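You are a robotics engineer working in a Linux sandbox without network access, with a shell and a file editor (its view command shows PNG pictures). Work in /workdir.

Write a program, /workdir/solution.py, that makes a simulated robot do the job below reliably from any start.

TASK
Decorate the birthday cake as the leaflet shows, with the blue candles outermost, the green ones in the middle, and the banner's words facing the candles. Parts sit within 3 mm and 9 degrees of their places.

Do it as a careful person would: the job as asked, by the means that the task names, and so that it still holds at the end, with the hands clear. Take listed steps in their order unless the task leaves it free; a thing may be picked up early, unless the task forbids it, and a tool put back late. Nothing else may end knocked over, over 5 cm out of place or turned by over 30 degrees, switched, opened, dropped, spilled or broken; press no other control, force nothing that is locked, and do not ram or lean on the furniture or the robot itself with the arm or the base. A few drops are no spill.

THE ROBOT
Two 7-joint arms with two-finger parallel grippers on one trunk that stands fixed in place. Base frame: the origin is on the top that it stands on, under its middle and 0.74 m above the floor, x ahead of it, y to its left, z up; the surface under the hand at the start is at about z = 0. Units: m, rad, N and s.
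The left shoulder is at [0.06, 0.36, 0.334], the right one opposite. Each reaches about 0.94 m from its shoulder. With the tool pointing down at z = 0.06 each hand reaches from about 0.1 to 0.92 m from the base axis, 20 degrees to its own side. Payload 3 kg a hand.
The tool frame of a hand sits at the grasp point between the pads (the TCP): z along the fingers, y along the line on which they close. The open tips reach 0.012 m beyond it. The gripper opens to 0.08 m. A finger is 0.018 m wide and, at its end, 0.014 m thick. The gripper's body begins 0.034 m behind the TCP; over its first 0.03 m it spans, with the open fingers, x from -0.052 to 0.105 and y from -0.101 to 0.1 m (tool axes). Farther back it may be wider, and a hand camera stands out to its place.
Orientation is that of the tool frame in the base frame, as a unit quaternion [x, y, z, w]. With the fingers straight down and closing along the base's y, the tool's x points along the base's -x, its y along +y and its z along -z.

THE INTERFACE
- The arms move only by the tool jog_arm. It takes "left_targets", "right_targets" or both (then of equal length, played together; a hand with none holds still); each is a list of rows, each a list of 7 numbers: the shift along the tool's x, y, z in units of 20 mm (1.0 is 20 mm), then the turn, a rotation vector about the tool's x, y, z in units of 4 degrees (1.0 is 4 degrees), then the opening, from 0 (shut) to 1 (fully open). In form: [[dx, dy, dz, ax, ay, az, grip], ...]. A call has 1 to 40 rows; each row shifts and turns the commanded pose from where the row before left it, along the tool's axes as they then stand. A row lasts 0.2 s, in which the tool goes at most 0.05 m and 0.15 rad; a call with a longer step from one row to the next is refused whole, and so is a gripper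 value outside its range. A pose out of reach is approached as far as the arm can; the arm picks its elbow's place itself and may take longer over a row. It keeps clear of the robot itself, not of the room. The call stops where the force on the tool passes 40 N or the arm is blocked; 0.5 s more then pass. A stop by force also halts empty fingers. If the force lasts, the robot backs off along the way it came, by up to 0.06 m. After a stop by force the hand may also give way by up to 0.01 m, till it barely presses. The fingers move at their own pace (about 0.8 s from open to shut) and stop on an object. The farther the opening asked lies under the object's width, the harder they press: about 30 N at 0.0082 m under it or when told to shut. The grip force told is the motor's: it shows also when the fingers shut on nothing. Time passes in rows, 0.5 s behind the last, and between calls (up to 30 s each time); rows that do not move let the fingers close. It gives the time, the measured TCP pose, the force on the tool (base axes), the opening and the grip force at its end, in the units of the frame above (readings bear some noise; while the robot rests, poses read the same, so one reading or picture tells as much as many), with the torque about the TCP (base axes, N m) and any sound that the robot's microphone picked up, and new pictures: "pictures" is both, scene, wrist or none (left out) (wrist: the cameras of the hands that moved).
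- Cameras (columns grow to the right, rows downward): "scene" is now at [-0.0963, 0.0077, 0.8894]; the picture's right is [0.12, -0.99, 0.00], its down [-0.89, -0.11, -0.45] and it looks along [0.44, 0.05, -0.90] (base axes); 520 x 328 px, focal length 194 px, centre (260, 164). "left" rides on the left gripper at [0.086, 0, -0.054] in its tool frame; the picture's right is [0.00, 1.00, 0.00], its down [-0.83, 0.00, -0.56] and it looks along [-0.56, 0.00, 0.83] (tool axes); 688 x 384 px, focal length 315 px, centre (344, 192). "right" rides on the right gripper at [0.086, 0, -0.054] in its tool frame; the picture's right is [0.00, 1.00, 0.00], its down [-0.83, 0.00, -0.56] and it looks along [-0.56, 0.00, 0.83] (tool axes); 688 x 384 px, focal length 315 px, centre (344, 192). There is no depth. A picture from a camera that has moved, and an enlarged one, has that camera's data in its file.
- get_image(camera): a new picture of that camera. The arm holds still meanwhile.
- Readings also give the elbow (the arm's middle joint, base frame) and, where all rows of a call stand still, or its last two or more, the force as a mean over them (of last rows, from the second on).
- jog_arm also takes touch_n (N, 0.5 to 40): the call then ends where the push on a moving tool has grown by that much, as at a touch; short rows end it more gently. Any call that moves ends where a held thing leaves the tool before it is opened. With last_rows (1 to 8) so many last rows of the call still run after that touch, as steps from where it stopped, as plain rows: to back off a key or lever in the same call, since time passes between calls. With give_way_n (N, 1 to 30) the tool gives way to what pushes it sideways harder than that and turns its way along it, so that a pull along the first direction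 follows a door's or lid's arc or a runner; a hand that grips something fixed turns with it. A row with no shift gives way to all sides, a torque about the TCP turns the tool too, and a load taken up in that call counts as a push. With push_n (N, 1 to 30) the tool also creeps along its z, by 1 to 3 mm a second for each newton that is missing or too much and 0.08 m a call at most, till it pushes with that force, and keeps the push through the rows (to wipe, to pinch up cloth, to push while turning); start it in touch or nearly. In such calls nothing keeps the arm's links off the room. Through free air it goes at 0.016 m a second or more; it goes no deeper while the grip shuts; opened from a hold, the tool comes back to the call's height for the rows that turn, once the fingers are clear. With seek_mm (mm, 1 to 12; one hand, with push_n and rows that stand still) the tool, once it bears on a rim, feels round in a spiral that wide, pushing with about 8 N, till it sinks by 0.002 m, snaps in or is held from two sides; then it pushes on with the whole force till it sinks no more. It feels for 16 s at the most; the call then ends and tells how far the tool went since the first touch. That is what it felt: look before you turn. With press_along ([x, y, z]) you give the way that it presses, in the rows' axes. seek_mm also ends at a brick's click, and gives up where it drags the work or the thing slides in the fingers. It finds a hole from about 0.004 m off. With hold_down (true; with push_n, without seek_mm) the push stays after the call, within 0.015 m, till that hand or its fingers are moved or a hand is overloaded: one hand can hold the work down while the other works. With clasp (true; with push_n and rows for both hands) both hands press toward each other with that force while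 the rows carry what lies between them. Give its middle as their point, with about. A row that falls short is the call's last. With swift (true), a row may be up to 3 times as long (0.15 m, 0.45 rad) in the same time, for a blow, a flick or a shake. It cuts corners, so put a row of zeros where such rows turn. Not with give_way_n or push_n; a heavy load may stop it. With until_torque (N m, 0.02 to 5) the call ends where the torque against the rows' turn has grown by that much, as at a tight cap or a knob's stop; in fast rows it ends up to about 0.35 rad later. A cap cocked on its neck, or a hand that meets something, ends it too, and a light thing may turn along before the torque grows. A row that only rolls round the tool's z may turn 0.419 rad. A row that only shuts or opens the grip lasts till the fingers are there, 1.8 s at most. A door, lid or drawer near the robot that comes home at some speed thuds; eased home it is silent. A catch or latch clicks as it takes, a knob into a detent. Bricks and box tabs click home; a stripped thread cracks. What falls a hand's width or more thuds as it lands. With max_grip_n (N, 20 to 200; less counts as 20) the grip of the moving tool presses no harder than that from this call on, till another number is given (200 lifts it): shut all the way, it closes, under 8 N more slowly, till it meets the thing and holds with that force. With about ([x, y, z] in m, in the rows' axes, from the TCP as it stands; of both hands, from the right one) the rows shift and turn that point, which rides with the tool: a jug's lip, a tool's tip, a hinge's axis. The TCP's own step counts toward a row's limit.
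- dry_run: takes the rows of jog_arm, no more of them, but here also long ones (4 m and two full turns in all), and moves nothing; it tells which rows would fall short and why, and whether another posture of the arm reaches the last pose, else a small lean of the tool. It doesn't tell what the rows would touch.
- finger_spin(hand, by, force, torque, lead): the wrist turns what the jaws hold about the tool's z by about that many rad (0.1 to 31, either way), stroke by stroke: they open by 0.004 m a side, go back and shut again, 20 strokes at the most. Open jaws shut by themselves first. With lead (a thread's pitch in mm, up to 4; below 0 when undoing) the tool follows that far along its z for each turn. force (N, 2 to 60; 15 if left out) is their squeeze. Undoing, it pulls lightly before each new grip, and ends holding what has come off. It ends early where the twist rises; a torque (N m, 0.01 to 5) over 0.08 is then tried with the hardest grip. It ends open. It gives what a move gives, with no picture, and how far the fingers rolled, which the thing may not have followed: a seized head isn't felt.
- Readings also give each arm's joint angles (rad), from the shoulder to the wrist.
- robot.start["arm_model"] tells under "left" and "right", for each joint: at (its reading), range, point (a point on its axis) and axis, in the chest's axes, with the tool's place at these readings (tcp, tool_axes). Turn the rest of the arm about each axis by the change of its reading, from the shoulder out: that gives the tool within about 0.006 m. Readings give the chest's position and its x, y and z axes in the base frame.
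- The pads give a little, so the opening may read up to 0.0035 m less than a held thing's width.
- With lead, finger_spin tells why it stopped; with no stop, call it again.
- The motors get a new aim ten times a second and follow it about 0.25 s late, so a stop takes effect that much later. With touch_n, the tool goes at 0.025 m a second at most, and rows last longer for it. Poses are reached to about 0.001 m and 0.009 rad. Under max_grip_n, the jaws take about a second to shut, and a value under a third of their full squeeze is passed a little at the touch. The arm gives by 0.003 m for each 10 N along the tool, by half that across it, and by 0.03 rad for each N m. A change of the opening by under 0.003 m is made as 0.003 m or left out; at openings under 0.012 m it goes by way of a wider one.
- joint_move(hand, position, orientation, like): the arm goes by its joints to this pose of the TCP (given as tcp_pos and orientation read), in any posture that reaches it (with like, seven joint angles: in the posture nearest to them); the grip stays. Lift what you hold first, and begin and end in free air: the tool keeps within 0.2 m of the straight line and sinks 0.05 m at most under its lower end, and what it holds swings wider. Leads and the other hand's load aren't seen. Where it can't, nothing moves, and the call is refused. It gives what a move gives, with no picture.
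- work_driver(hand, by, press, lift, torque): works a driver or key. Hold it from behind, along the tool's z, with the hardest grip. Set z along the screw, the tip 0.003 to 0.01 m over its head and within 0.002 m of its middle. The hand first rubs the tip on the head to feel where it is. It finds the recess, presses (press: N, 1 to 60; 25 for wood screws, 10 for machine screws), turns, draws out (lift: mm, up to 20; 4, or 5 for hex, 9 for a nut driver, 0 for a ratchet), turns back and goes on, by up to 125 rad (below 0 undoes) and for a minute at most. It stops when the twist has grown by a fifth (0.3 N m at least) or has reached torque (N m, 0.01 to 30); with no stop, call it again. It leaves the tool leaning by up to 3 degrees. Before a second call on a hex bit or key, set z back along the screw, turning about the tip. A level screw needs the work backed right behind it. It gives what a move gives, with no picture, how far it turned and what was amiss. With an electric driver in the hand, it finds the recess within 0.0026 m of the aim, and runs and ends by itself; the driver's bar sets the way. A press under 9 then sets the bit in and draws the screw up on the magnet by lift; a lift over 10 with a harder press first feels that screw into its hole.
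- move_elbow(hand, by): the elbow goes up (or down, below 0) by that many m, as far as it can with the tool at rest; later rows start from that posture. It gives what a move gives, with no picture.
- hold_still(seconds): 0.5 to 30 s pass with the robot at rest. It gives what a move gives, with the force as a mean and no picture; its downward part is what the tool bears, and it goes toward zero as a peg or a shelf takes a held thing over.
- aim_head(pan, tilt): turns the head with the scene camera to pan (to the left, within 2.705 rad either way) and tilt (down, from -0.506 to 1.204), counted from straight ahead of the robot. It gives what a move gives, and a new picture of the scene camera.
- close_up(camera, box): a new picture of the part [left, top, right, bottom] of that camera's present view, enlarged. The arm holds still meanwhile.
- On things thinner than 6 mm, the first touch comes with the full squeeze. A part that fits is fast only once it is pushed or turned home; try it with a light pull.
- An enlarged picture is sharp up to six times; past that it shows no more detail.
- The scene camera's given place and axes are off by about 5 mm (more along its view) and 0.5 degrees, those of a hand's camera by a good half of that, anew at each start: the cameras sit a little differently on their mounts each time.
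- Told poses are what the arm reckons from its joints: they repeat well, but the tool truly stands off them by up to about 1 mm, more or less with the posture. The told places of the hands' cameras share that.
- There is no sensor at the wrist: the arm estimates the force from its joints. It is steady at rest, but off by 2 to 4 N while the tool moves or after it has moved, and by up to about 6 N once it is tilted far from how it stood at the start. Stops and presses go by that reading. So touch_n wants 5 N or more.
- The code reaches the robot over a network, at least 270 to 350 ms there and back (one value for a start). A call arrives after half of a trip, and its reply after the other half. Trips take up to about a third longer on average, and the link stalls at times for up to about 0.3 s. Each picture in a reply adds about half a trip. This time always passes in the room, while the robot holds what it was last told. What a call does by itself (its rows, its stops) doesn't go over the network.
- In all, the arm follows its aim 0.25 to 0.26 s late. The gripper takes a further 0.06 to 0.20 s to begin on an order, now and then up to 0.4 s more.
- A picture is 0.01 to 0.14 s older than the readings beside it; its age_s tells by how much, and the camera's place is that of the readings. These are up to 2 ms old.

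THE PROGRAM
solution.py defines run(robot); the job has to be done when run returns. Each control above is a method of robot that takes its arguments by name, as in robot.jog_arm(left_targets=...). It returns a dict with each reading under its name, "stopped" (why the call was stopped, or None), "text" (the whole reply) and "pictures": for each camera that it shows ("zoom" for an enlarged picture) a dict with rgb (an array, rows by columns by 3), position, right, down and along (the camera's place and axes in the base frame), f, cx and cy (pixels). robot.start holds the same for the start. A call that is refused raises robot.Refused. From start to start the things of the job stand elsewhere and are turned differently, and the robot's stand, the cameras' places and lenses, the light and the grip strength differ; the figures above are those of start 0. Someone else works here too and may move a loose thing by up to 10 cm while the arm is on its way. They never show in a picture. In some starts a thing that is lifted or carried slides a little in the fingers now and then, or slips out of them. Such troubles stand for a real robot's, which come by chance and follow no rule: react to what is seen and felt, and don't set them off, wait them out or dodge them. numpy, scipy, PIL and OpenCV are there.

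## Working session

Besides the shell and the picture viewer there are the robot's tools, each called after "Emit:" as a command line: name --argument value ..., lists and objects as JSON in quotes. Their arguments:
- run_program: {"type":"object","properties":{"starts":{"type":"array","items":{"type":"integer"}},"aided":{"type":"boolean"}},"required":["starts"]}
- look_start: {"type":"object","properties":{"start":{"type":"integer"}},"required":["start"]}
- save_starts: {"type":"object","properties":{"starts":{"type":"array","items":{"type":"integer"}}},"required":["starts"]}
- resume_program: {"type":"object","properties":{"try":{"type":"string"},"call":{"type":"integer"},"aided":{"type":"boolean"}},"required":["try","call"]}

Start 0 reads:
time: 0.0
left_tcp_pos: [0.6473, 0.2576, 0.3647]
left_orientation: [0.0, 1.0, 0.0, 0.001]
left_contact_force: [0.0, 0.0, 0.0]
left_moment: [0.0, 0.0, 0.0]
left_opening: 0.08
left_gripper_force: 0.0
left_joint angles: [0.112, 0.124, 0.065, 1.827, -0.009, 1.19, 0.178]
left_elbow: [0.179, 0.3411, 0.6369]
right_tcp_pos: [0.5436, -0.3012, 0.3632]
right_orientation: [0.002, 1.0, 0.0, 0.0]
right_contact_force: [0.0, 0.0, 0.0]
right_moment: [0.0, 0.0, 0.0]
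right_opening: 0.08
right_gripper_force: 0.0
right_joint angles: [0.035, -0.204, 0.08, 2.217, 0.019, 1.127, 0.11]
right_elbow: [0.0762, -0.3531, 0.6599]
chest position: [0.0001, 0.0001, 0.3341]
chest axes: [[1.0, 0.0, 0.0], [0.0, 1.0, 0.0], [0.0, 0.0, 1.0]]
head pan, tilt: [0.122, 1.108]
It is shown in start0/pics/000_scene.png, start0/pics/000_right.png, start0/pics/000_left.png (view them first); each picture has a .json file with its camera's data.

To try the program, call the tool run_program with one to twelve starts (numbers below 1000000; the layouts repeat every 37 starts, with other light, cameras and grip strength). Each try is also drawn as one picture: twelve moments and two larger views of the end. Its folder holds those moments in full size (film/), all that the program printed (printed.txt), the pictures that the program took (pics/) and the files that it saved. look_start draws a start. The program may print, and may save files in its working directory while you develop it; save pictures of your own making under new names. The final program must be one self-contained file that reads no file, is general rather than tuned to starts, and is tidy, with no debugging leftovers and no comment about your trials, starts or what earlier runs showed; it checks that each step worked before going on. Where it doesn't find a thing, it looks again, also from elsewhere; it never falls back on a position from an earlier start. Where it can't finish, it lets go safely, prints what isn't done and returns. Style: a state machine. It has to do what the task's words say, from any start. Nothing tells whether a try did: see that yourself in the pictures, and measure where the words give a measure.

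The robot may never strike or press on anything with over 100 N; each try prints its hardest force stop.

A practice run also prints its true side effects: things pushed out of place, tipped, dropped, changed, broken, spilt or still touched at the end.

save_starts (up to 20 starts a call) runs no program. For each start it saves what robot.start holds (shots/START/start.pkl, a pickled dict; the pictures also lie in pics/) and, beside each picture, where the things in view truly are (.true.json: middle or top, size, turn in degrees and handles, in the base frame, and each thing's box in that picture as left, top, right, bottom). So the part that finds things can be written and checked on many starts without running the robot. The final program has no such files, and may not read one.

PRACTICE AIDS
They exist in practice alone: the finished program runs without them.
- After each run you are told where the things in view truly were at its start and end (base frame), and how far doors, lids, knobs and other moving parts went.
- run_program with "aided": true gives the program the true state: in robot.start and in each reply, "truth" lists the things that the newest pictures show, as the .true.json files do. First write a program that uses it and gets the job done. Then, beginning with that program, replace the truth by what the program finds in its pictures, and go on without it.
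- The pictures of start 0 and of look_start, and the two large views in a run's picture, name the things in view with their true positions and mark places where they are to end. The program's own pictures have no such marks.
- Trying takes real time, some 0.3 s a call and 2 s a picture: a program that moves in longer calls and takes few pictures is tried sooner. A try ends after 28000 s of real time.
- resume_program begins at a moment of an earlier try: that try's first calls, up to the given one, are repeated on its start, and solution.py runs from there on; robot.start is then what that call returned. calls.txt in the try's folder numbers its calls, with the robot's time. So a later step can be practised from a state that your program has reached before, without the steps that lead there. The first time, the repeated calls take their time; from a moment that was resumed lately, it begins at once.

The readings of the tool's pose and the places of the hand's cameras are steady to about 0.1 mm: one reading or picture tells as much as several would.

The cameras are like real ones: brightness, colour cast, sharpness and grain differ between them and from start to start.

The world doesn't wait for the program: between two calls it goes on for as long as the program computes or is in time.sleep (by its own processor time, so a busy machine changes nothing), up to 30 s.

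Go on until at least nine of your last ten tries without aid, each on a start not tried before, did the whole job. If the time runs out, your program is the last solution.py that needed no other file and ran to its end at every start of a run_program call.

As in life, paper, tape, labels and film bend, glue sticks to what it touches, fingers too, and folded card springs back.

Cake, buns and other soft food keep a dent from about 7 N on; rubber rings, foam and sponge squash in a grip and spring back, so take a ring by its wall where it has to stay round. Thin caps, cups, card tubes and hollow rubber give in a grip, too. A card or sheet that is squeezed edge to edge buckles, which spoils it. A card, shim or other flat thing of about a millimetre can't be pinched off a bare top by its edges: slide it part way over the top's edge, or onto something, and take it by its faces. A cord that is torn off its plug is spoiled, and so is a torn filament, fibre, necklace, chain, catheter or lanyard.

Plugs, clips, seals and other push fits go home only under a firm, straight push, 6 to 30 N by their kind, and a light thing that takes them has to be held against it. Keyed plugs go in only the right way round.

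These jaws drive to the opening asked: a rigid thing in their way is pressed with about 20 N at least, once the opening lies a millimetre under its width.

```bash
cd /workdir; ls -laR . | head -50; cat start0/pics/*.json; nproc; free -g; python3 -V; pip list 2>/dev/null
```

```text
.:
total 16
drwxr-xr-x  4 agent agent 4096 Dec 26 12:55 .
drwxr-xr-x 22 root  root  4096 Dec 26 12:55 ..
drwxr-xr-x  2 agent agent 4096 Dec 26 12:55 pics
drwxr-xr-x  3 agent agent 4096 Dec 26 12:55 start0

./pics:
total 8
drwxr-xr-x 2 agent agent 4096 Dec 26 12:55 .
drwxr-xr-x 4 agent agent 4096 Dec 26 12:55 ..

./start0:
total 12
drwxr-xr-x 3 agent agent 4096 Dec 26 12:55 .
drwxr-xr-x 4 agent agent 4096 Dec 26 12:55 ..
drwxr-xr-x 2 agent agent 4096 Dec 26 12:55 pics

./start0/pics:
total 964
drwxr-xr-x 2 agent agent   4096 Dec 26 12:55 .
drwxr-xr-x 3 agent agent   4096 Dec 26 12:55 ..
-rw-r--r-- 1 agent agent    195 Jan  1  1970 000_left.json
-rw-r--r-- 1 agent agent 328215 Jan  1  1970 000_left.png
-rw-r--r-- 1 agent agent    197 Jan  1  1970 000_right.json
-rw-r--r-- 1 agent agent 372403 Jan  1  1970 000_right.png
-rw-r--r-- 1 agent agent    198 Jan  1  1970 000_scene.json
-rw-r--r-- 1 agent agent 260953 Jan  1  1970 000_scene.png
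{"position": [0.5615, 0.2567, 0.419], "right": [0.0019, 1.0, 0.0004], "down": [0.8266, -0.0019, 0.5628], "along": [0.5628, -0.0007, -0.8266], "f": 314.8, "cx": 344.0, "cy": 192.0, "age_s": 0.098}{"position": [0.4574, -0.3011, 0.4167], "right": [0.0041, 1.0, 0.0007], "down": [0.8271, -0.0038, 0.5621], "along": [0.5621, -0.0017, -0.8271], "f": 314.8, "cx": 344.0, "cy": 192.0, "age_s": 0.071}{"position": [-0.0963, 0.0077, 0.8894], "right": [0.1212, -0.9926, 0.0], "down": [-0.8885, -0.1085, -0.4459], "along": [0.4426, 0.054, -0.8951], "f": 193.7, "cx": 260.0, "cy": 164.0, "age_s": 0.087}2
               total        used        free      shared  buff/cache   available
Mem:               3           0           3           0           0           3
Swap:              0           0           0
Python 3.13.15
```

View /workdir/start0/pics/000_scene.png

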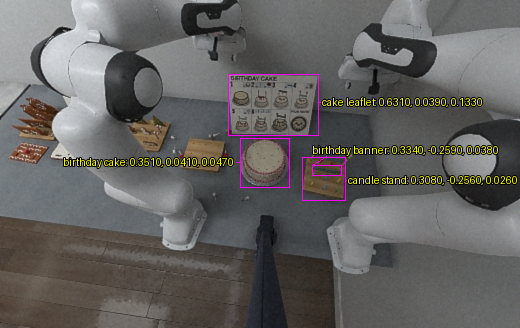

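View /workdir/start0/pics/000_left.png

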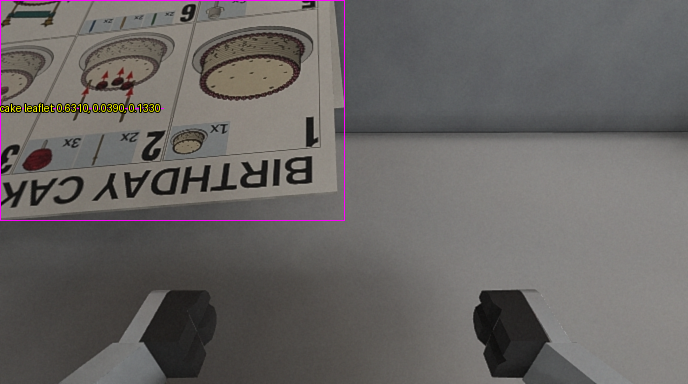

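View /workdir/start0/pics/000_right.png

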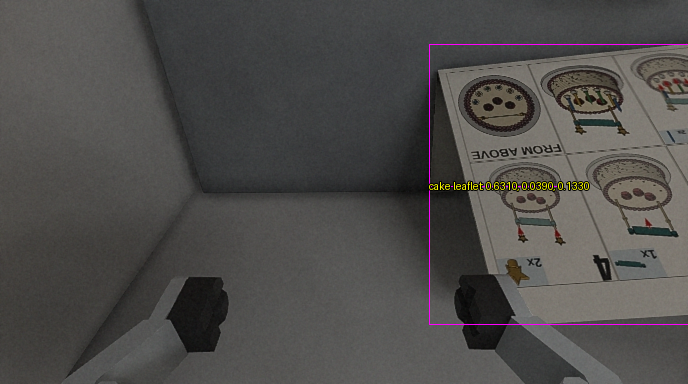

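Emit:
save_starts --starts '[0,1,2,3,4,5,6,7,8,9,10,11,12,13,14,15,16,17,18,19]'

```text
shots/0: start.pkl, pics/000_scene.true.json, pics/000_right.true.json, pics/000_left.true.json
shots/1: start.pkl, pics/000_scene.true.json, pics/000_right.true.json, pics/000_left.true.json
shots/2: start.pkl, pics/000_scene.true.json, pics/000_right.true.json, pics/000_left.true.json
shots/3: start.pkl, pics/000_scene.true.json, pics/000_right.true.json, pics/000_left.true.json
shots/4: start.pkl, pics/000_scene.true.json, pics/000_right.true.json, pics/000_left.true.json
shots/5: start.pkl, pics/000_scene.true.json, pics/000_right.true.json, pics/000_left.true.json
shots/6: start.pkl, pics/000_scene.true.json, pics/000_right.true.json, pics/000_left.true.json
shots/7: start.pkl, pics/000_scene.true.json, pics/000_right.true.json, pics/000_left.true.json
shots/8: start.pkl, pics/000_scene.true.json, pics/000_right.true.json, pics/000_left.true.json
shots/9: start.pkl, pics/000_scene.true.json, pics/000_right.true.json, pics/000_left.true.json
shots/10: start.pkl, pics/000_scene.true.json, pics/000_right.true.json, pics/000_left.true.json
shots/11: start.pkl, pics/000_scene.true.json, pics/000_right.true.json, pics/000_left.true.json
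shots/12: start.pkl, pics/000_scene.true.json, pics/000_right.true.json, pics/000_left.true.json
shots/13: start.pkl, pics/000_scene.true.json, pics/000_right.true.json, pics/000_left.true.json
shots/14: start.pkl, pics/000_scene.true.json, pics/000_right.true.json, pics/000_left.true.json
shots/15: start.pkl, pics/000_scene.true.json, pics/000_right.true.json, pics/000_left.true.json
shots/16: start.pkl, 
shots/17: start.pkl, pics/000_scene.true.json, pics/000_right.true.json, pics/000_left.true.json
shots/18: start.pkl, pics/000_scene.true.json, pics/000_right.true.json, pics/000_left.true.json
shots/19: start.pkl, pics/000_scene.true.json, pics/000_right.true.json, pics/000_left.true.json
```

Emit:
look_start --start 1

```text
time: 0.0
left_tcp_pos: [0.4843, -0.0249, 0.2873]
left_orientation: [-0.001, 1.0, 0.0, 0.0]
left_contact_force: [0.0, 0.0, 0.0]
left_moment: [0.0, 0.0, 0.0]
left_opening: 0.0801
left_gripper_force: 0.0
left_joint angles: [0.654, 0.12, 0.084, 2.039, -0.01, 0.984, 0.745]
left_elbow: [0.1499, 0.282, 0.6379]
right_tcp_pos: [0.4343, -0.5122, 0.3372]
right_orientation: [-0.002, 1.0, 0.0, -0.001]
right_contact_force: [0.0, 0.0, 0.0]
right_moment: [0.0, 0.0, 0.0]
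right_opening: 0.0801
right_gripper_force: 0.0
right_joint angles: [-0.382, -0.443, -0.003, 2.51, -0.002, 1.075, -0.387]
right_elbow: [0.0039, -0.3381, 0.6549]
chest position: [0.0, -0.0001, 0.334]
chest axes: [[1.0, 0.0004, 0.0], [-0.0004, 1.0, 0.0], [0.0, 0.0, 1.0]]
head pan, tilt: [-0.023, 1.141]
pictures: runs/002_start1/pics/000_scene.png, runs/002_start1/pics/000_right.png, runs/002_start1/pics/000_left.png
```

```bash
cd /workdir; cat shots/0/pics/000_scene.true.json; echo; cat shots/1/pics/000_scene.true.json; echo; ls -R shots/0 shots/16; python3 -c "
import pickle
d=pickle.load(open('shots/0/start.pkl','rb'))
for k,v in d.items():
    if k=='pictures':
        for c,p in v.items(): print(c,{a:(b.shape if a=='rgb' else b) for a,b in p.items()})
    else: print(k,':',v)
"; python3 -c "import cv2,scipy,numpy,PIL;print(cv2.__version__,scipy.__version__,numpy.__version__,PIL.__version__)"; python3 -c "import matplotlib"; python3 -c "import sklearn"; python3 -c "import torch"; which gcc
```

```text
{"time_s": 0.0, "things": [{"name": "birthday cake", "centre": [0.351, 0.041, 0.047], "size": [0.25, 0.25, 0.094], "yaw": -91.0, "tilt": 0, "foot_top_z": [0.0, 0.094], "box": [240, 138, 289, 187]}, {"name": "birthday banner", "centre": [0.334, -0.259, 0.038], "size": [0.134, 0.014, 0.028], "yaw": -97.0, "tilt": 0, "foot_top_z": [0.024, 0.052], "box": [312, 165, 341, 175]}, {"name": "cake leaflet", "centre": [0.631, 0.039, 0.133], "size": [0.42, 0.193, 0.265], "yaw": -85.0, "tilt": 0, "foot_top_z": [0.0, 0.265], "box": [228, 74, 318, 135]}, {"name": "candle stand", "centre": [0.308, -0.256, 0.026], "size": [0.19, 0.18, 0.051], "yaw": -97.0, "tilt": 0, "foot_top_z": [0.0, 0.051], "box": [302, 157, 345, 200]}]}
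{"time_s": 0.0, "things": [{"name": "birthday cake", "centre": [0.323, -0.055, 0.047], "size": [0.25, 0.25, 0.094], "yaw": 92.0, "tilt": 0, "foot_top_z": [0.0, 0.094], "box": [242, 133, 297, 188]}, {"name": "sugar rose", "centre": [0.541, 0.245, 0.02], "size": [0.029, 0.029, 0.042], "yaw": 155.0, "tilt": 143, "foot_top_z": [-0.007, 0.047], "box": [203, 119, 210, 127]}, {"name": "sugar rose", "centre": [0.221, 0.282, 0.02], "size": [0.029, 0.029, 0.042], "yaw": -101.0, "tilt": 143, "foot_top_z": [-0.007, 0.047], "box": [190, 179, 197, 188]}, {"name": "sugar rose", "centre": [0.169, 0.238, 0.02], "size": [0.029, 0.029, 0.042], "yaw": 17.0, "tilt": 143, "foot_top_z": [-0.009, 0.049], "box": [197, 192, 205, 199]}, {"name": "candle holder", "centre": [0.514, 0.323, 0.013], "size": [0.022, 0.022, 0.037], "yaw": 10.0, "tilt": 111, "foot_top_z": [-0.007, 0.033]}, {"name": "striped banner post", "centre": [0.398, -0.226, 0.081], "size": [0.012, 0.012, 0.15], "yaw": -87.0, "tilt": 2, "foot_top_z": [0.006, 0.156]}, {"name": "striped banner post", "centre": [0.406, -0.377, 0.081], "size": [0.012, 0.012, 0.15], "yaw": -87.0, "tilt": 2, "foot_top_z": [0.006, 0.156]}, {"name": "birthday banner", "centre": [0.36, -0.305, 0.038], "size": [0.134, 0.014, 0.028], "yaw": -87.0, "tilt": 0, "foot_top_z": [0.024, 0.052], "box": [309, 146, 339, 152]}, {"name": "gold star", "centre": [0.403, -0.274, 0.048], "size": [0.032, 0.012, 0.038], "yaw": -87.0, "tilt": 0, "foot_top_z": [0.029, 0.067]}, {"name": "gold star", "centre": [0.406, -0.33, 0.048], "size": [0.032, 0.012, 0.038], "yaw": -87.0, "tilt": 0, "foot_top_z": [0.029, 0.067]}, {"name": "cake leaflet", "centre": [0.578, -0.045, 0.133], "size": [0.42, 0.193, 0.265], "yaw": -88.0, "tilt": 0, "foot_top_z": [0.0, 0.265], "box": [216, 64, 316, 135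]}, {"name": "rose stand", "centre": [0.342, 0.203, 0.015], "size": [0.19, 0.17, 0.03], "yaw": -96.0, "tilt": 0, "foot_top_z": [0.0, 0.03], "box": [188, 140, 236, 178]}, {"name": "candle stand", "centre": [0.334, -0.306, 0.026], "size": [0.19, 0.18, 0.051], "yaw": -87.0, "tilt": 0, "foot_top_z": [0.0, 0.051], "box": [300, 138, 349, 177]}]}
shots/0:
pics
start.pkl

shots/0/pics:
000_left.json
000_left.png
000_left.true.json
000_right.json
000_right.png
000_right.true.json
000_scene.json
000_scene.png
000_scene.true.json

shots/16:
pics
start.pkl

shots/16/pics:
000_left.json
000_left.png
000_right.json
000_right.png
000_scene.json
000_scene.png
stopped : None
text : time: 0.0
left_tcp_pos: [0.6473, 0.2576, 0.3647]
left_orientation: [0.0, 1.0, 0.0, 0.001]
left_contact_force: [0.0, 0.0, 0.0]
left_moment: [0.0, 0.0, 0.0]
left_opening: 0.08
left_gripper_force: 0.0
left_joint angles: [0.112, 0.124, 0.065, 1.827, -0.009, 1.19, 0.178]
left_elbow: [0.179, 0.3411, 0.6369]
right_tcp_pos: [0.5436, -0.3012, 0.3632]
right_orientation: [0.002, 1.0, 0.0, 0.0]
right_contact_force: [0.0, 0.0, 0.0]
right_moment: [0.0, 0.0, 0.0]
right_opening: 0.08
right_gripper_force: 0.0
right_joint angles: [0.035, -0.204, 0.08, 2.217, 0.019, 1.127, 0.11]
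right_elbow: [0.0762, -0.3531, 0.6599]
chest position: [0.0001, 0.0001, 0.3341]
chest axes: [[1.0, 0.0, 0.0], [0.0, 1.0, 0.0], [0.0, 0.0, 1.0]]
head pan, tilt: [0.122, 1.108]
time : 0.0
left_tcp_pos : [0.6473, 0.2576, 0.3647]
left_orientation : [0.0, 1.0, 0.0, 0.001]
left_contact_force : [0.0, 0.0, 0.0]
left_moment : [0.0, 0.0, 0.0]
left_opening : 0.08
left_gripper_force : 0.0
left_joint angles : [0.112, 0.124, 0.065, 1.827, -0.009, 1.19, 0.178]
left_elbow : [0.179, 0.3411, 0.6369]
right_tcp_pos : [0.5436, -0.3012, 0.3632]
right_orientation : [0.002, 1.0, 0.0, 0.0]
right_contact_force : [0.0, 0.0, 0.0]
right_moment : [0.0, 0.0, 0.0]
right_opening : 0.08
right_gripper_force : 0.0
right_joint angles : [0.035, -0.204, 0.08, 2.217, 0.019, 1.127, 0.11]
right_elbow : [0.0762, -0.3531, 0.6599]
chest position : [0.0001, 0.0001, 0.3341]
chest axes : [[1.0, 0.0, 0.0], [0.0, 1.0, 0.0], [0.0, 0.0, 1.0]]
head pan, tilt : [0.122, 1.108]
scene {'position': array([-0.0963,  0.0077,  0.8894]), 'right': array([ 0.1212, -0.9926,  0.    ]), 'down': array([-0.8885, -0.1085, -0.4459]), 'along': array([ 0.4426,  0.054 , -0.8951]), 'f': 193.7, 'cx': 260.0, 'cy': 164.0, 'age_s': 0.087, 'rgb': (328, 520, 3)}
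right {'position': array([ 0.4574, -0.3011,  0.4167]), 'right': array([4.1e-03, 1.0e+00, 7.0e-04]), 'down': array([ 0.8271, -0.0038,  0.5621]), 'along': array([ 0.5621, -0.0017, -0.8271]), 'f': 314.8, 'cx': 344.0, 'cy': 192.0, 'age_s': 0.071, 'rgb': (384, 688, 3)}
left {'position': array([0.5615, 0.2567, 0.419 ]), 'right': array([1.9e-03, 1.0e+00, 4.0e-04]), 'down': array([ 0.8266, -0.0019,  0.5628]), 'along': array([ 5.628e-01, -7.000e-04, -8.266e-01]), 'f': 314.8, 'cx': 344.0, 'cy': 192.0, 'age_s': 0.098, 'rgb': (384, 688, 3)}
arm_model : {'left': {'at': [0.1117, 0.12357, 0.06458, 1.82719, -0.00873, 1.18997, 0.1782], 'range': [[-2.86234, 2.86234], [-1.72788, 1.72788], [-2.86234, 2.86234], [0.10472, 3.03687], [-2.86234, 2.86234], [-0.57596, 3.12414], [-3.64774, 2.07694]], 'point': [[0.06, 0.36, 0.0], [0.06, 0.36, 0.0], [0.0987, 0.3557, 0.3136], [0.1793, 0.3413, 0.3035], [0.5605, 0.2731, 0.2377], [0.5605, 0.2731, 0.2377], [0.6472, 0.2574, 0.1308]], 'axis': [[0.0, 0.0, -1.0], [0.1114, 0.9938, 0.0], [-0.1225, 0.0137, -0.9924], [0.1748, 0.9846, -0.0079], [-0.9139, 0.1652, 0.3708], [0.1779, 0.984, 0.0001], [-0.001, 0.0001, 1.0]], 'slides': [False, False, False, False, False, False, False], 'tcp': [0.6473, 0.2574, 0.0308], 'tool_axes': [[-1.0, 0.0006, -0.001], [0.0006, 1.0, -0.0001], [0.001, -0.0001, -1.0]]}, 'right': {'at': [0.03526, -0.20438, 0.08081, 2.21709, 0.0185, 1.12801, 0.10926], 'range': [[-2.86234, 2.86234], [-1.72788, 1.72788], [-2.86234, 2.86234], [0.10472, 3.03687], [-2.86234, 2.86234], [-0.57596, 3.12414], [-3.64774, 2.07694]], 'point': [[0.06, -0.36, 0.0], [0.06, -0.36, 0.0], [-0.0041, -0.3623, 0.3095], [0.0761, -0.3528, 0.3261], [0.4561, -0.3106, 0.2363], [0.4561, -0.3106, 0.2363], [0.5437, -0.3012, 0.1293]], 'axis': [[0.0, 0.0, 1.0], [-0.0352, 0.9994, 0.0],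 [-0.2029, -0.0071, 0.9792], [-0.1141, 0.9933, -0.0164], [0.8986, 0.0962, -0.4282], [-0.1063, 0.9943, 0.0002], [0.0002, 0.0003, -1.0]], 'slides': [False, False, False, False, False, False, False], 'tcp': [0.5437, -0.3012, 0.0293], 'tool_axes': [[-1.0, 0.0027, -0.0002], [0.0027, 1.0, 0.0003], [0.0002, 0.0003, -1.0]]}}
4.12.0 1.16.1 2.3.5 12.3.0Traceback (most recent call last):
  File "<string>", line 1, in <module>
    import matplotlib
ModuleNotFoundError: No module named 'matplotlib'
Traceback (most recent call last):
  File "<string>", line 1, in <module>
    import sklearn
ModuleNotFoundError: No module named 'sklearn'
Traceback (most recent call last):
  File "<string>", line 1, in <module>
    import torch
ModuleNotFoundError: No module named 'torch'
which: no gcc in (/usr/local/sbin:/usr/local/bin:/usr/sbin:/usr/bin:/sbin:/bin)
```

View /workdir/runs/002_start1/pics/000_scene.png

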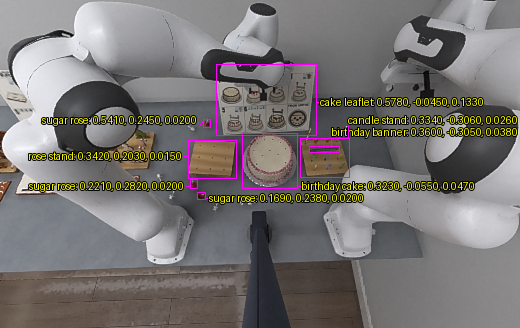

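View /workdir/runs/002_start1/pics/000_left.png

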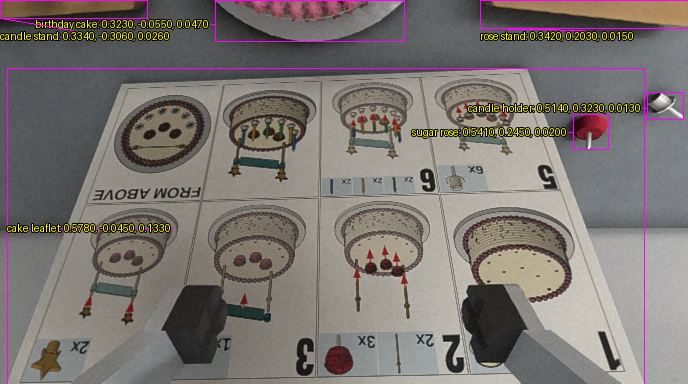

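```bash
cd /workdir; python3 - <<'E'
import pickle,cv2,numpy as np,json,os
ims=[]
for s in range(20):
    d=pickle.load(open(f'shots/{s}/start.pkl','rb'))
    im=d['pictures']['scene']['rgb'][:,:,::-1].copy()
    cv2.putText(im,str(s),(5,20),0,0.7,(0,255,255),2)
    ims.append(im)
    print(s,d['left_tcp_pos'],d['right_tcp_pos'],d['head pan, tilt'],d['pictures']['scene']['position'],d['pictures']['scene']['f'],d['pictures']['left']['f'],d['pictures']['right']['f'], d['chest position'])
os.makedirs('v',exist_ok=True)
cv2.imwrite('v/a.png',np.vstack([np.hstack(ims[i*3:i*3+3]) for i in range(3)]))
cv2.imwrite('v/b.png',np.vstack([np.hstack(ims[9+i*3:9+i*3+3]) for i in range(3)]))
for s in range(20):
    f=f'shots/{s}/pics/000_scene.true.json'
    if os.path.exists(f):
        print('--',s)
        for t in json.load(open(f))['things']: print('  ',t['name'],t['centre'],t['size'],t['yaw'],t['tilt'])
E
```

```text
0 [0.6473, 0.2576, 0.3647] [0.5436, -0.3012, 0.3632] [0.122, 1.108] [-0.0963  0.0077  0.8894] 193.7 314.8 314.8 [0.0001, 0.0001, 0.3341]
1 [0.4843, -0.0249, 0.2873] [0.4343, -0.5122, 0.3372] [-0.023, 1.141] [-0.0983 -0.0014  0.8874] 213.4 314.8 314.8 [0.0, -0.0001, 0.334]
2 [0.5721, 0.062, 0.3089] [0.4955, -0.4193, 0.2701] [-0.03, 1.114] [-0.0963 -0.002   0.8891] 240.3 314.8 314.8 [-0.0001, 0.0, 0.334]
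3 [0.6592, 0.2217, 0.3431] [0.4931, -0.265, 0.2801] [0.312, 1.073] [-0.0966  0.0205  0.8917] 203.9 314.8 314.8 [0.0001, 0.0002, 0.3341]
4 [0.4807, -0.0666, 0.3646] [0.362, -0.4115, 0.3532] [-0.389, 1.134] [-0.1025 -0.0236  0.8877] 198.6 314.8 314.8 [-0.0001, -0.0001, 0.3342]
5 [0.5742, -0.0732, 0.3027] [0.4715, -0.4926, 0.3413] [-0.414, 1.1] [-0.1008 -0.0261  0.8899] 239.3 314.8 314.8 [0.0, -0.0001, 0.334]
6 [0.5528, -0.0549, 0.2746] [0.0692, -0.7794, 0.3786] [-0.684, 1.091] [-0.1093 -0.0414  0.8906] 217.2 314.8 314.8 [-0.0001, 0.0001, 0.3342]
7 [0.534, 0.0147, 0.3733] [0.4527, -0.3928, 0.3185] [0.033, 1.127] [-0.0973  0.002   0.8882] 212.4 314.8 314.8 [-0.0, 0.0001, 0.3342]
8 [0.5352, -0.0615, 0.3512] [0.3604, -0.484, 0.3721] [-0.141, 1.143] [-0.099  -0.0087  0.8873] 223.7 314.8 314.8 [0.0001, -0.0002, 0.334]
9 [0.5619, 0.2211, 0.3703] [0.5496, -0.2341, 0.3532] [0.264, 1.059] [-0.0947  0.0175  0.8927] 202.5 314.8 314.8 [-0.0001, 0.0002, 0.334]
10 [0.6048, -0.008, 0.3571] [0.4586, -0.4777, 0.317] [-0.36, 1.107] [-0.0998 -0.0226  0.8896] 217.7 314.8 314.8 [0.0001, -0.0002, 0.3339]
11 [0.6472, 0.1599, 0.311] [0.5879, -0.3214, 0.2864] [-0.04, 1.077] [-0.0937 -0.0027  0.8915] 267.9 314.8 314.8 [0.0001, -0.0, 0.334]
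12 [0.5924, -0.0137, 0.3647] [0.3754, -0.4925, 0.3534] [-0.318, 1.136] [-0.101  -0.0194  0.8877] 229.8 314.8 314.8 [-0.0, 0.0001, 0.334]
13 [0.618, 0.1025, 0.3154] [0.4973, -0.4733, 0.2981] [-0.058, 1.073] [-0.0936 -0.0039  0.8916] 241.9 314.8 314.8 [0.0, -0.0001, 0.3339]
14 [0.5795, 0.0059, 0.3255] [0.5031, -0.4616, 0.3168] [-0.106, 1.138] [-0.0985 -0.0066  0.8875] 231.5 314.8 314.8 [-0.0, 0.0002, 0.334]
15 [0.5493, 0.0571, 0.294] [0.3661, -0.4214, 0.296] [-0.154, 1.117] [-0.0973 -0.0097  0.8888] 236.3 314.8 314.8 [-0.0, -0.0001, 0.3339]
16 [0.5914, 0.187, 0.3779] [0.5041, -0.263, 0.3778] [0.145, 1.084] [-0.0949  0.0096  0.891 ] 232.4 314.8 314.8 [0.0002, -0.0, 0.334]
17 [0.6137, 0.072, 0.303] [0.4792, -0.4766, 0.286] [-0.04, 1.112] [-0.0961 -0.0026  0.8892] 216.3 314.8 314.8 [-0.0001, 0.0001, 0.3341]
18 [0.4775, -0.0859, 0.3764] [0.3238, -0.4846, 0.3469] [-0.52, 1.068] [-0.1019 -0.0332  0.8921] 206.1 314.8 314.8 [-0.0001, 0.0001, 0.334]
19 [0.545, -0.0019, 0.2872] [0.3639, -0.4412, 0.3531] [-0.316, 1.119] [-0.0999 -0.0197  0.8888] 258.0 314.8 314.8 [-0.0001, 0.0, 0.3338]
-- 0
   birthday cake [0.351, 0.041, 0.047] [0.25, 0.25, 0.094] -91.0 0
   birthday banner [0.334, -0.259, 0.038] [0.134, 0.014, 0.028] -97.0 0
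   cake leaflet [0.631, 0.039, 0.133] [0.42, 0.193, 0.265] -85.0 0
   candle stand [0.308, -0.256, 0.026] [0.19, 0.18, 0.051] -97.0 0
-- 1
   birthday cake [0.323, -0.055, 0.047] [0.25, 0.25, 0.094] 92.0 0
   sugar rose [0.541, 0.245, 0.02] [0.029, 0.029, 0.042] 155.0 143
   sugar rose [0.221, 0.282, 0.02] [0.029, 0.029, 0.042] -101.0 143
   sugar rose [0.169, 0.238, 0.02] [0.029, 0.029, 0.042] 17.0 143
   candle holder [0.514, 0.323, 0.013] [0.022, 0.022, 0.037] 10.0 111
   striped banner post [0.398, -0.226, 0.081] [0.012, 0.012, 0.15] -87.0 2
   striped banner post [0.406, -0.377, 0.081] [0.012, 0.012, 0.15] -87.0 2
   birthday banner [0.36, -0.305, 0.038] [0.134, 0.014, 0.028] -87.0 0
   gold star [0.403, -0.274, 0.048] [0.032, 0.012, 0.038] -87.0 0
   gold star [0.406, -0.33, 0.048] [0.032, 0.012, 0.038] -87.0 0
   cake leaflet [0.578, -0.045, 0.133] [0.42, 0.193, 0.265] -88.0 0
   rose stand [0.342, 0.203, 0.015] [0.19, 0.17, 0.03] -96.0 0
   candle stand [0.334, -0.306, 0.026] [0.19, 0.18, 0.051] -87.0 0
-- 2
   birthday cake [0.291, -0.04, 0.047] [0.25, 0.25, 0.094] 176.0 0
   sugar rose [0.625, 0.252, 0.02] [0.029, 0.029, 0.042] 115.0 144
   sugar rose [0.581, 0.367, 0.021] [0.029, 0.029, 0.042] -29.0 180
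   sugar rose [0.187, 0.27, 0.02] [0.029, 0.029, 0.042] 31.0 143
   candle holder [0.5, 0.154, 0.008] [0.022, 0.022, 0.037] 53.0 68
   striped banner post [0.461, -0.276, 0.081] [0.012, 0.012, 0.15] -112.0 2
   striped banner post [0.405, -0.416, 0.081] [0.012, 0.012, 0.15] -112.0 2
   birthday banner [0.394, -0.331, 0.038] [0.134, 0.014, 0.028] -112.0 0
   gold star [0.445, -0.322, 0.048] [0.032, 0.012, 0.038] -112.0 0
   gold star [0.424, -0.374, 0.048] [0.032, 0.012, 0.038] -112.0 0
   cake leaflet [0.62, -0.048, 0.133] [0.42, 0.193, 0.265] -87.0 0
   candle stand [0.37, -0.321, 0.026] [0.19, 0.18, 0.051] -112.0 0
   rose stand [0.357, 0.255, 0.015] [0.19, 0.17, 0.03] -90.0 0
-- 3
   birthday cake [0.302, 0.108, 0.047] [0.25, 0.25, 0.094] 95.0 0
   sugar rose [0.229, 0.314, 0.02] [0.029, 0.029, 0.042] -104.0 143
   candle holder [0.59, 0.365, 0.008] [0.022, 0.022, 0.037] 14.0 69
   candle holder [0.62, 0.275, 0.012] [0.022, 0.022, 0.037] -23.0 108
   striped banner post [0.425, -0.155, 0.081] [0.012, 0.012, 0.15] -76.0 2
   striped banner post [0.46, -0.302, 0.081] [0.012, 0.012, 0.15] -76.0 2
   birthday banner [0.402, -0.239, 0.038] [0.134, 0.014, 0.028] -76.0 0
   gold star [0.438, -0.202, 0.048] [0.032, 0.012, 0.038] -76.0 0
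   gold star [0.451, -0.256, 0.048] [0.032, 0.012, 0.038] -76.0 0
   candle stand [0.377, -0.246, 0.026] [0.19, 0.18, 0.051] -76.0 0
   cake leaflet [0.629, 0.016, 0.133] [0.42, 0.193, 0.265] -90.0 0
-- 4
   birthday cake [0.261, -0.261, 0.047] [0.25, 0.25, 0.094] 0.0 0
   sugar rose [0.489, -0.146, 0.021] [0.029, 0.029, 0.042] 14.0 180
   sugar rose [0.406, -0.099, 0.02] [0.029, 0.029, 0.042] -21.0 143
   sugar rose [0.501, -0.237, 0.021] [0.029, 0.029, 0.042] 34.0 180
   candle holder [0.333, -0.08, 0.012] [0.022, 0.022, 0.037] -7.0 108
   candle holder [0.399, -0.365, 0.008] [0.022, 0.022, 0.037] -136.0 68
   candle holder [0.514, 0.117, 0.013] [0.022, 0.022, 0.037] 97.0 111
   striped banner post [0.356, -0.473, 0.081] [0.012, 0.012, 0.15] -96.0 2
   striped banner post [0.339, -0.623, 0.081] [0.012, 0.012, 0.15] -96.0 2
   birthday banner [0.306, -0.544, 0.038] [0.134, 0.014, 0.028] -96.0 0
   gold star [0.353, -0.521, 0.048] [0.032, 0.012, 0.038] -96.0 0
   gold star [0.347, -0.577, 0.048] [0.032, 0.012, 0.038] -96.0 0
   cake leaflet [0.625, -0.265, 0.133] [0.42, 0.193, 0.265] -88.0 0
   candle stand [0.28, -0.541, 0.026] [0.19, 0.18, 0.051] -96.0 0
   rose stand [0.357, 0.055, 0.015] [0.19, 0.17, 0.03] -90.0 0
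-- 5
   birthday cake [0.306, -0.25, 0.047] [0.25, 0.25, 0.094] 97.0 0
   sugar rose [0.143, -0.036, 0.021] [0.029, 0.029, 0.042] -73.0 180
   sugar rose [0.563, 0.098, 0.021] [0.029, 0.029, 0.042] 91.0 180
   sugar rose [0.54, -0.084, 0.02] [0.029, 0.029, 0.042] -28.0 143
   candle holder [0.52, 0.188, 0.013] [0.022, 0.022, 0.037] 46.0 111
   striped banner post [0.329, -0.457, 0.081] [0.012, 0.012, 0.15] -97.0 2
   striped banner post [0.312, -0.607, 0.081] [0.012, 0.012, 0.15] -97.0 2
   birthday banner [0.278, -0.528, 0.038] [0.134, 0.014, 0.028] -97.0 0
   cake leaflet [0.593, -0.31, 0.133] [0.42, 0.193, 0.265] -82.0 0
   rose stand [0.357, 0.055, 0.015] [0.19, 0.17, 0.03] -90.0 0
   candle stand [0.253, -0.525, 0.026] [0.19, 0.18, 0.051] -97.0 0
-- 6
   birthday cake [0.365, -0.339, 0.047] [0.25, 0.25, 0.094] -88.0 0
   sugar rose [0.182, -0.02, 0.02] [0.029, 0.029, 0.042] 148.0 144
   sugar rose [0.488, -0.05, 0.02] [0.029, 0.029, 0.042] 6.0 143
   sugar rose [0.506, -0.127, 0.021] [0.029, 0.029, 0.042] -154.0 180
   candle holder [0.516, -0.164, 0.008] [0.022, 0.022, 0.037] -169.0 69
   candle holder [0.638, -0.072, 0.013] [0.022, 0.022, 0.037] 85.0 111
   blue candle [0.205, -0.589, 0.043] [0.008, 0.008, 0.074] -97.0 0
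   yellow candle [0.168, -0.524, 0.043] [0.008, 0.008, 0.074] -97.0 0
   green candle [0.152, -0.643, 0.043] [0.008, 0.008, 0.074] -97.0 0
   green candle [0.212, -0.53, 0.043] [0.008, 0.008, 0.074] -97.0 0
   yellow candle [0.197, -0.649, 0.043] [0.008, 0.008, 0.074] -97.0 0
   blue candle [0.16, -0.583, 0.043] [0.008, 0.008, 0.074] -97.0 0
   striped banner post [0.302, -0.525, 0.081] [0.012, 0.012, 0.15] -97.0 2
   striped banner post [0.282, -0.675, 0.081] [0.012, 0.012, 0.15] -97.0 2
   birthday banner [0.25, -0.595, 0.038] [0.134, 0.014, 0.028] -97.0 0
   gold star [0.297, -0.573, 0.048] [0.032, 0.012, 0.038] -97.0 0
-- 7
   birthday cake [0.315, -0.048, 0.047] [0.25, 0.25, 0.094] -3.0 0
   sugar rose [0.557, 0.413, 0.02] [0.029, 0.029, 0.042] 133.0 144
   sugar rose [0.281, 0.414, 0.02] [0.029, 0.029, 0.042] -51.0 143
   sugar rose [0.476, 0.172, 0.02] [0.029, 0.029, 0.042] -146.0 144
   candle holder [0.569, 0.263, 0.008] [0.022, 0.022, 0.037] 30.0 69
   candle holder [0.472, 0.287, 0.013] [0.022, 0.022, 0.037] -140.0 111
   striped banner post [0.375, -0.272, 0.081] [0.012, 0.012, 0.15] -100.0 2
   striped banner post [0.349, -0.42, 0.081] [0.012, 0.012, 0.15] -100.0 2
   birthday banner [0.321, -0.34, 0.038] [0.134, 0.014, 0.028] -100.0 0
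   cake leaflet [0.641, -0.03, 0.133] [0.42, 0.193, 0.265] -90.0 0
   candle stand [0.295, -0.335, 0.026] [0.19, 0.18, 0.051] -100.0 0
-- 8
   birthday cake [0.336, -0.157, 0.047] [0.25, 0.25, 0.094] -84.0 0
   sugar rose [0.481, 0.105, 0.02] [0.029, 0.029, 0.042] 153.0 143
   sugar rose [0.464, 0.319, 0.02] [0.029, 0.029, 0.042] 85.0 143
   sugar rose [0.513, 0.196, 0.021] [0.029, 0.029, 0.042] -65.0 180
   blue candle [0.327, -0.418, 0.043] [0.008, 0.008, 0.074] -96.0 0
   green candle [0.334, -0.358, 0.043] [0.008, 0.008, 0.074] -96.0 0
   yellow candle [0.321, -0.477, 0.043] [0.008, 0.008, 0.074] -96.0 0
   striped banner post [0.423, -0.351, 0.081] [0.012, 0.012, 0.15] -96.0 2
   striped banner post [0.406, -0.501, 0.081] [0.012, 0.012, 0.15] -96.0 2
   birthday banner [0.373, -0.423, 0.038] [0.134, 0.014, 0.028] -96.0 0
   gold star [0.42, -0.4, 0.048] [0.032, 0.012, 0.038] -96.0 0
   gold star [0.414, -0.455, 0.048] [0.032, 0.012, 0.038] -96.0 0
   cake leaflet [0.619, -0.151, 0.133] [0.42, 0.193, 0.265] -84.0 0
   candle stand [0.347, -0.42, 0.026] [0.19, 0.18, 0.051] -96.0 0
   rose stand [0.357, 0.155, 0.015] [0.19, 0.17, 0.03] -90.0 0
-- 9
   birthday cake [0.353, 0.06, 0.047] [0.25, 0.25, 0.094] -92.0 0
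   sugar rose [0.682, 0.38, 0.021] [0.029, 0.029, 0.042] -48.0 180
   sugar rose [0.567, 0.335, 0.021] [0.029, 0.029, 0.042] 81.0 180
   sugar rose [0.249, 0.419, 0.02] [0.029, 0.029, 0.042] 161.0 143
   birthday banner [0.364, -0.194, 0.038] [0.134, 0.014, 0.028] -94.0 0
   cake leaflet [0.636, 0.05, 0.133] [0.42, 0.193, 0.265] -86.0 0
   candle stand [0.338, -0.193, 0.026] [0.19, 0.18, 0.051] -94.0 0
   rose stand [0.357, 0.355, 0.015] [0.19, 0.17, 0.03] -90.0 0
-- 10
   birthday cake [0.389, -0.209, 0.047] [0.25, 0.25, 0.094] -87.0 0
   sugar rose [0.57, 0.188, 0.02] [0.029, 0.029, 0.042] -98.0 144
   sugar rose [0.504, -0.037, 0.02] [0.029, 0.029, 0.042] -99.0 143
   sugar rose [0.14, -0.027, 0.021] [0.029, 0.029, 0.042] 57.0 180
   striped banner post [0.362, -0.593, 0.081] [0.012, 0.012, 0.15] -80.0 2
   birthday banner [0.308, -0.527, 0.038] [0.134, 0.014, 0.028] -80.0 0
   cake leaflet [0.641, -0.23, 0.133] [0.42, 0.193, 0.265] -90.0 0
   candle stand [0.283, -0.531, 0.026] [0.19, 0.18, 0.051] -80.0 0
   rose stand [0.357, 0.055, 0.015] [0.19, 0.17, 0.03] -90.0 0
-- 11
   birthday cake [0.393, -0.058, 0.047] [0.25, 0.25, 0.094] -90.0 0
   sugar rose [0.683, 0.248, 0.021] [0.029, 0.029, 0.042] -174.0 180
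   sugar rose [0.177, 0.229, 0.021] [0.029, 0.029, 0.042] -149.0 180
   sugar rose [0.412, 0.127, 0.011] [0.029, 0.029, 0.042] -120.0 68
   candle holder [0.367, 0.42, 0.008] [0.022, 0.022, 0.037] 68.0 69
   candle holder [0.168, 0.109, 0.013] [0.022, 0.022, 0.037] -138.0 111
   candle holder [0.187, 0.191, 0.013] [0.022, 0.022, 0.037] -104.0 111
   striped banner post [0.481, -0.241, 0.081] [0.012, 0.012, 0.15] -86.0 2
   striped banner post [0.49, -0.392, 0.081] [0.012, 0.012, 0.15] -86.0 2
   birthday banner [0.444, -0.32, 0.038] [0.134, 0.014, 0.028] -86.0 0
   gold star [0.486, -0.289, 0.048] [0.032, 0.012, 0.038] -86.0 0
   gold star [0.489, -0.345, 0.048] [0.032, 0.012, 0.038] -86.0 0
   cake leaflet [0.647, -0.034, 0.133] [0.42, 0.193, 0.265] -91.0 0
   candle stand [0.418, -0.322, 0.026] [0.19, 0.18, 0.051] -86.0 0
   rose stand [0.357, 0.255, 0.015] [0.19, 0.17, 0.03] -90.0 0
-- 12
   birthday cake [0.258, -0.209, 0.047] [0.25, 0.25, 0.094] 7.0 0
   sugar rose [0.416, 0.196, 0.02] [0.029, 0.029, 0.042] 134.0 143
   sugar rose [0.504, 0.049, 0.021] [0.029, 0.029, 0.042] -3.0 180
   sugar rose [0.121, 0.211, 0.021] [0.029, 0.029, 0.042] 30.0 180
   candle holder [0.401, -0.133, 0.013] [0.022, 0.022, 0.037] -64.0 111
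   candle holder [0.452, -0.204, 0.008] [0.022, 0.022, 0.037] -55.0 69
   candle holder [0.501, -0.194, 0.008] [0.022, 0.022, 0.037] -31.0 69
   striped banner post [0.362, -0.445, 0.081] [0.012, 0.012, 0.15] -96.0 2
   striped banner post [0.345, -0.595, 0.081] [0.012, 0.012, 0.15] -96.0 2
   birthday banner [0.312, -0.517, 0.038] [0.134, 0.014, 0.028] -96.0 0
   gold star [0.359, -0.494, 0.048] [0.032, 0.012, 0.038] -96.0 0
   gold star [0.352, -0.549, 0.048] [0.032, 0.012, 0.038] -96.0 0
   candle stand [0.286, -0.514, 0.026] [0.19, 0.18, 0.051] -96.0 0
   cake leaflet [0.644, -0.273, 0.133] [0.42, 0.193, 0.265] -90.0 0
   rose stand [0.357, 0.055, 0.015] [0.19, 0.17, 0.03] -90.0 0
-- 13
   birthday cake [0.365, -0.099, 0.047] [0.25, 0.25, 0.094] -99.0 0
   sugar rose [0.534, 0.09, 0.02] [0.029, 0.029, 0.042] 137.0 143
   sugar rose [0.593, 0.25, 0.021] [0.029, 0.029, 0.042] -30.0 180
   sugar rose [0.243, 0.247, 0.02] [0.029, 0.029, 0.042] -40.0 144
   candle holder [0.221, 0.307, 0.013] [0.022, 0.022, 0.037] 3.0 111
   striped banner post [0.377, -0.321, 0.081] [0.012, 0.012, 0.15] -86.0 2
   striped banner post [0.387, -0.472, 0.081] [0.012, 0.012, 0.15] -86.0 2
   birthday banner [0.34, -0.4, 0.038] [0.134, 0.014, 0.028] -86.0 0
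   cake leaflet [0.645, -0.071, 0.133] [0.42, 0.193, 0.265] -91.0 0
   candle stand [0.314, -0.402, 0.026] [0.19, 0.18, 0.051] -86.0 0
   rose stand [0.357, 0.205, 0.015] [0.19, 0.17, 0.03] -90.0 0
-- 14
   birthday cake [0.399, -0.069, 0.047] [0.25, 0.25, 0.094] -90.0 0
   sugar rose [0.528, 0.07, 0.02] [0.029, 0.029, 0.042] -117.0 143
   sugar rose [0.223, 0.112, 0.021] [0.029, 0.029, 0.042] -116.0 180
   sugar rose [0.531, 0.211, 0.021] [0.029, 0.029, 0.042] 53.0 180
   striped banner post [0.412, -0.301, 0.081] [0.012, 0.012, 0.15] -79.0 2
   striped banner post [0.44, -0.449, 0.081] [0.012, 0.012, 0.15] -79.0 2
   birthday banner [0.385, -0.384, 0.038] [0.134, 0.014, 0.028] -79.0 0
   gold star [0.433, -0.403, 0.048] [0.032, 0.012, 0.038] -79.0 0
   cake leaflet [0.648, -0.049, 0.133] [0.42, 0.193, 0.265] -89.0 0
   candle stand [0.359, -0.389, 0.026] [0.19, 0.18, 0.051] -79.0 0
   rose stand [0.357, 0.205, 0.015] [0.19, 0.17, 0.03] -90.0 0
-- 15
   birthday cake [0.386, -0.118, 0.047] [0.25, 0.25, 0.094] 179.0 0
   sugar rose [0.26, -0.032, 0.021] [0.029, 0.029, 0.042] -56.0 180
   sugar rose [0.548, 0.245, 0.02] [0.029, 0.029, 0.042] 109.0 143
   sugar rose [0.247, 0.117, 0.021] [0.029, 0.029, 0.042] 85.0 180
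   candle holder [0.189, 0.271, 0.013] [0.022, 0.022, 0.037] -160.0 111
   candle holder [0.474, 0.073, 0.013] [0.022, 0.022, 0.037] 54.0 111
   candle holder [0.495, 0.286, 0.013] [0.022, 0.022, 0.037] 116.0 109
   blue candle [0.313, -0.427, 0.043] [0.008, 0.008, 0.074] -96.0 0
   green candle [0.319, -0.368, 0.043] [0.008, 0.008, 0.074] -96.0 0
   yellow candle [0.307, -0.487, 0.043] [0.008, 0.008, 0.074] -96.0 0
   striped banner post [0.408, -0.361, 0.081] [0.012, 0.012, 0.15] -96.0 2
   striped banner post [0.392, -0.511, 0.081] [0.012, 0.012, 0.15] -96.0 2
   birthday banner [0.359, -0.432, 0.038] [0.134, 0.014, 0.028] -96.0 0
   gold star [0.405, -0.409, 0.048] [0.032, 0.012, 0.038] -96.0 0
   gold star [0.399, -0.465, 0.048] [0.032, 0.012, 0.038] -96.0 0
   candle stand [0.333, -0.429, 0.026] [0.19, 0.18, 0.051] -96.0 0
-- 17
   birthday cake [0.362, -0.047, 0.047] [0.25, 0.25, 0.094] 105.0 0
   sugar rose [0.164, 0.262, 0.011] [0.029, 0.029, 0.042] 112.0 67
   sugar rose [0.166, 0.217, 0.02] [0.029, 0.029, 0.042] -173.0 144
   sugar rose [0.504, 0.189, 0.021] [0.029, 0.029, 0.042] 145.0 180
   candle holder [0.578, 0.162, 0.013] [0.022, 0.022, 0.037] 150.0 111
   candle holder [0.533, 0.253, 0.008] [0.022, 0.022, 0.037] -58.0 68
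   striped banner post [0.42, -0.291, 0.081] [0.012, 0.012, 0.15] -107.0 2
   striped banner post [0.377, -0.435, 0.081] [0.012, 0.012, 0.15] -107.0 2
   birthday banner [0.358, -0.352, 0.038] [0.134, 0.014, 0.028] -107.0 0
   gold star [0.409, -0.338, 0.048] [0.032, 0.012, 0.038] -107.0 0
   cake leaflet [0.635, -0.105, 0.133] [0.42, 0.193, 0.265] -90.0 0
   candle stand [0.333, -0.345, 0.026] [0.19, 0.18, 0.051] -107.0 0
   rose stand [0.357, 0.255, 0.015] [0.19, 0.17, 0.03] -90.0 0
-- 18
   birthday cake [0.364, -0.314, 0.047] [0.25, 0.25, 0.094] -90.0 0
   sugar rose [0.552, -0.084, 0.02] [0.029, 0.029, 0.042] 56.0 143
   sugar rose [0.549, 0.015, 0.021] [0.029, 0.029, 0.042] -71.0 180
   sugar rose [0.171, -0.071, 0.021] [0.029, 0.029, 0.042] -12.0 180
   candle holder [0.273, -0.193, 0.013] [0.022, 0.022, 0.037] 158.0 111
   green candle [0.267, -0.559, 0.043] [0.008, 0.008, 0.074] -126.0 0
   striped banner post [0.348, -0.596, 0.081] [0.012, 0.012, 0.15] -126.0 2
   striped banner post [0.26, -0.719, 0.081] [0.012, 0.012, 0.15] -126.0 2
   birthday banner [0.269, -0.634, 0.038] [0.134, 0.014, 0.028] -126.0 0
   gold star [0.321, -0.637, 0.048] [0.032, 0.012, 0.038] -126.0 0
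   gold star [0.288, -0.683, 0.048] [0.032, 0.012, 0.038] -126.0 0
   candle stand [0.248, -0.619, 0.026] [0.19, 0.18, 0.051] -126.0 0
   rose stand [0.357, -0.045, 0.015] [0.19, 0.17, 0.03] -90.0 0
   cake leaflet [0.634, -0.437, 0.133] [0.42, 0.193, 0.265] -86.0 0
   candy cane [0.467, 0.211, 0.044] [0.03, 0.008, 0.077] -90.0 4
   candy cane [0.427, 0.211, 0.044] [0.03, 0.008, 0.077] -90.0 4
-- 19
   birthday cake [0.257, -0.149, 0.047] [0.25, 0.25, 0.094] 175.0 0
   sugar rose [0.199, 0.054, 0.02] [0.029, 0.029, 0.042] -129.0 143
   sugar rose [0.172, 0.234, 0.02] [0.029, 0.029, 0.042] 170.0 144
   sugar rose [0.454, -0.041, 0.02] [0.029, 0.029, 0.042] 104.0 144
   candle holder [0.534, 0.2, 0.008] [0.022, 0.022, 0.037] -6.0 69
   candle holder [0.527, 0.152, 0.013] [0.022, 0.022, 0.037] 66.0 111
   candle holder [0.132, 0.161, 0.012] [0.022, 0.022, 0.037] 29.0 108
   candle holder [0.241, 0.172, 0.012] [0.022, 0.022, 0.037] 137.0 108
   candle holder [0.511, -0.006, 0.008] [0.022, 0.022, 0.037] 130.0 68
   candle holder [0.469, 0.059, 0.013] [0.022, 0.022, 0.037] -68.0 111
   blue candle [0.365, -0.43, 0.043] [0.008, 0.008, 0.074] -92.0 0
   yellow candle [0.322, -0.369, 0.043] [0.008, 0.008, 0.074] -92.0 0
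   green candle [0.318, -0.489, 0.043] [0.008, 0.008, 0.074] -92.0 0
   green candle [0.367, -0.37, 0.043] [0.008, 0.008, 0.074] -92.0 0
   yellow candle [0.363, -0.49, 0.043] [0.008, 0.008, 0.074] -92.0 0
   blue candle [0.32, -0.429, 0.043] [0.008, 0.008, 0.074] -92.0 0
```

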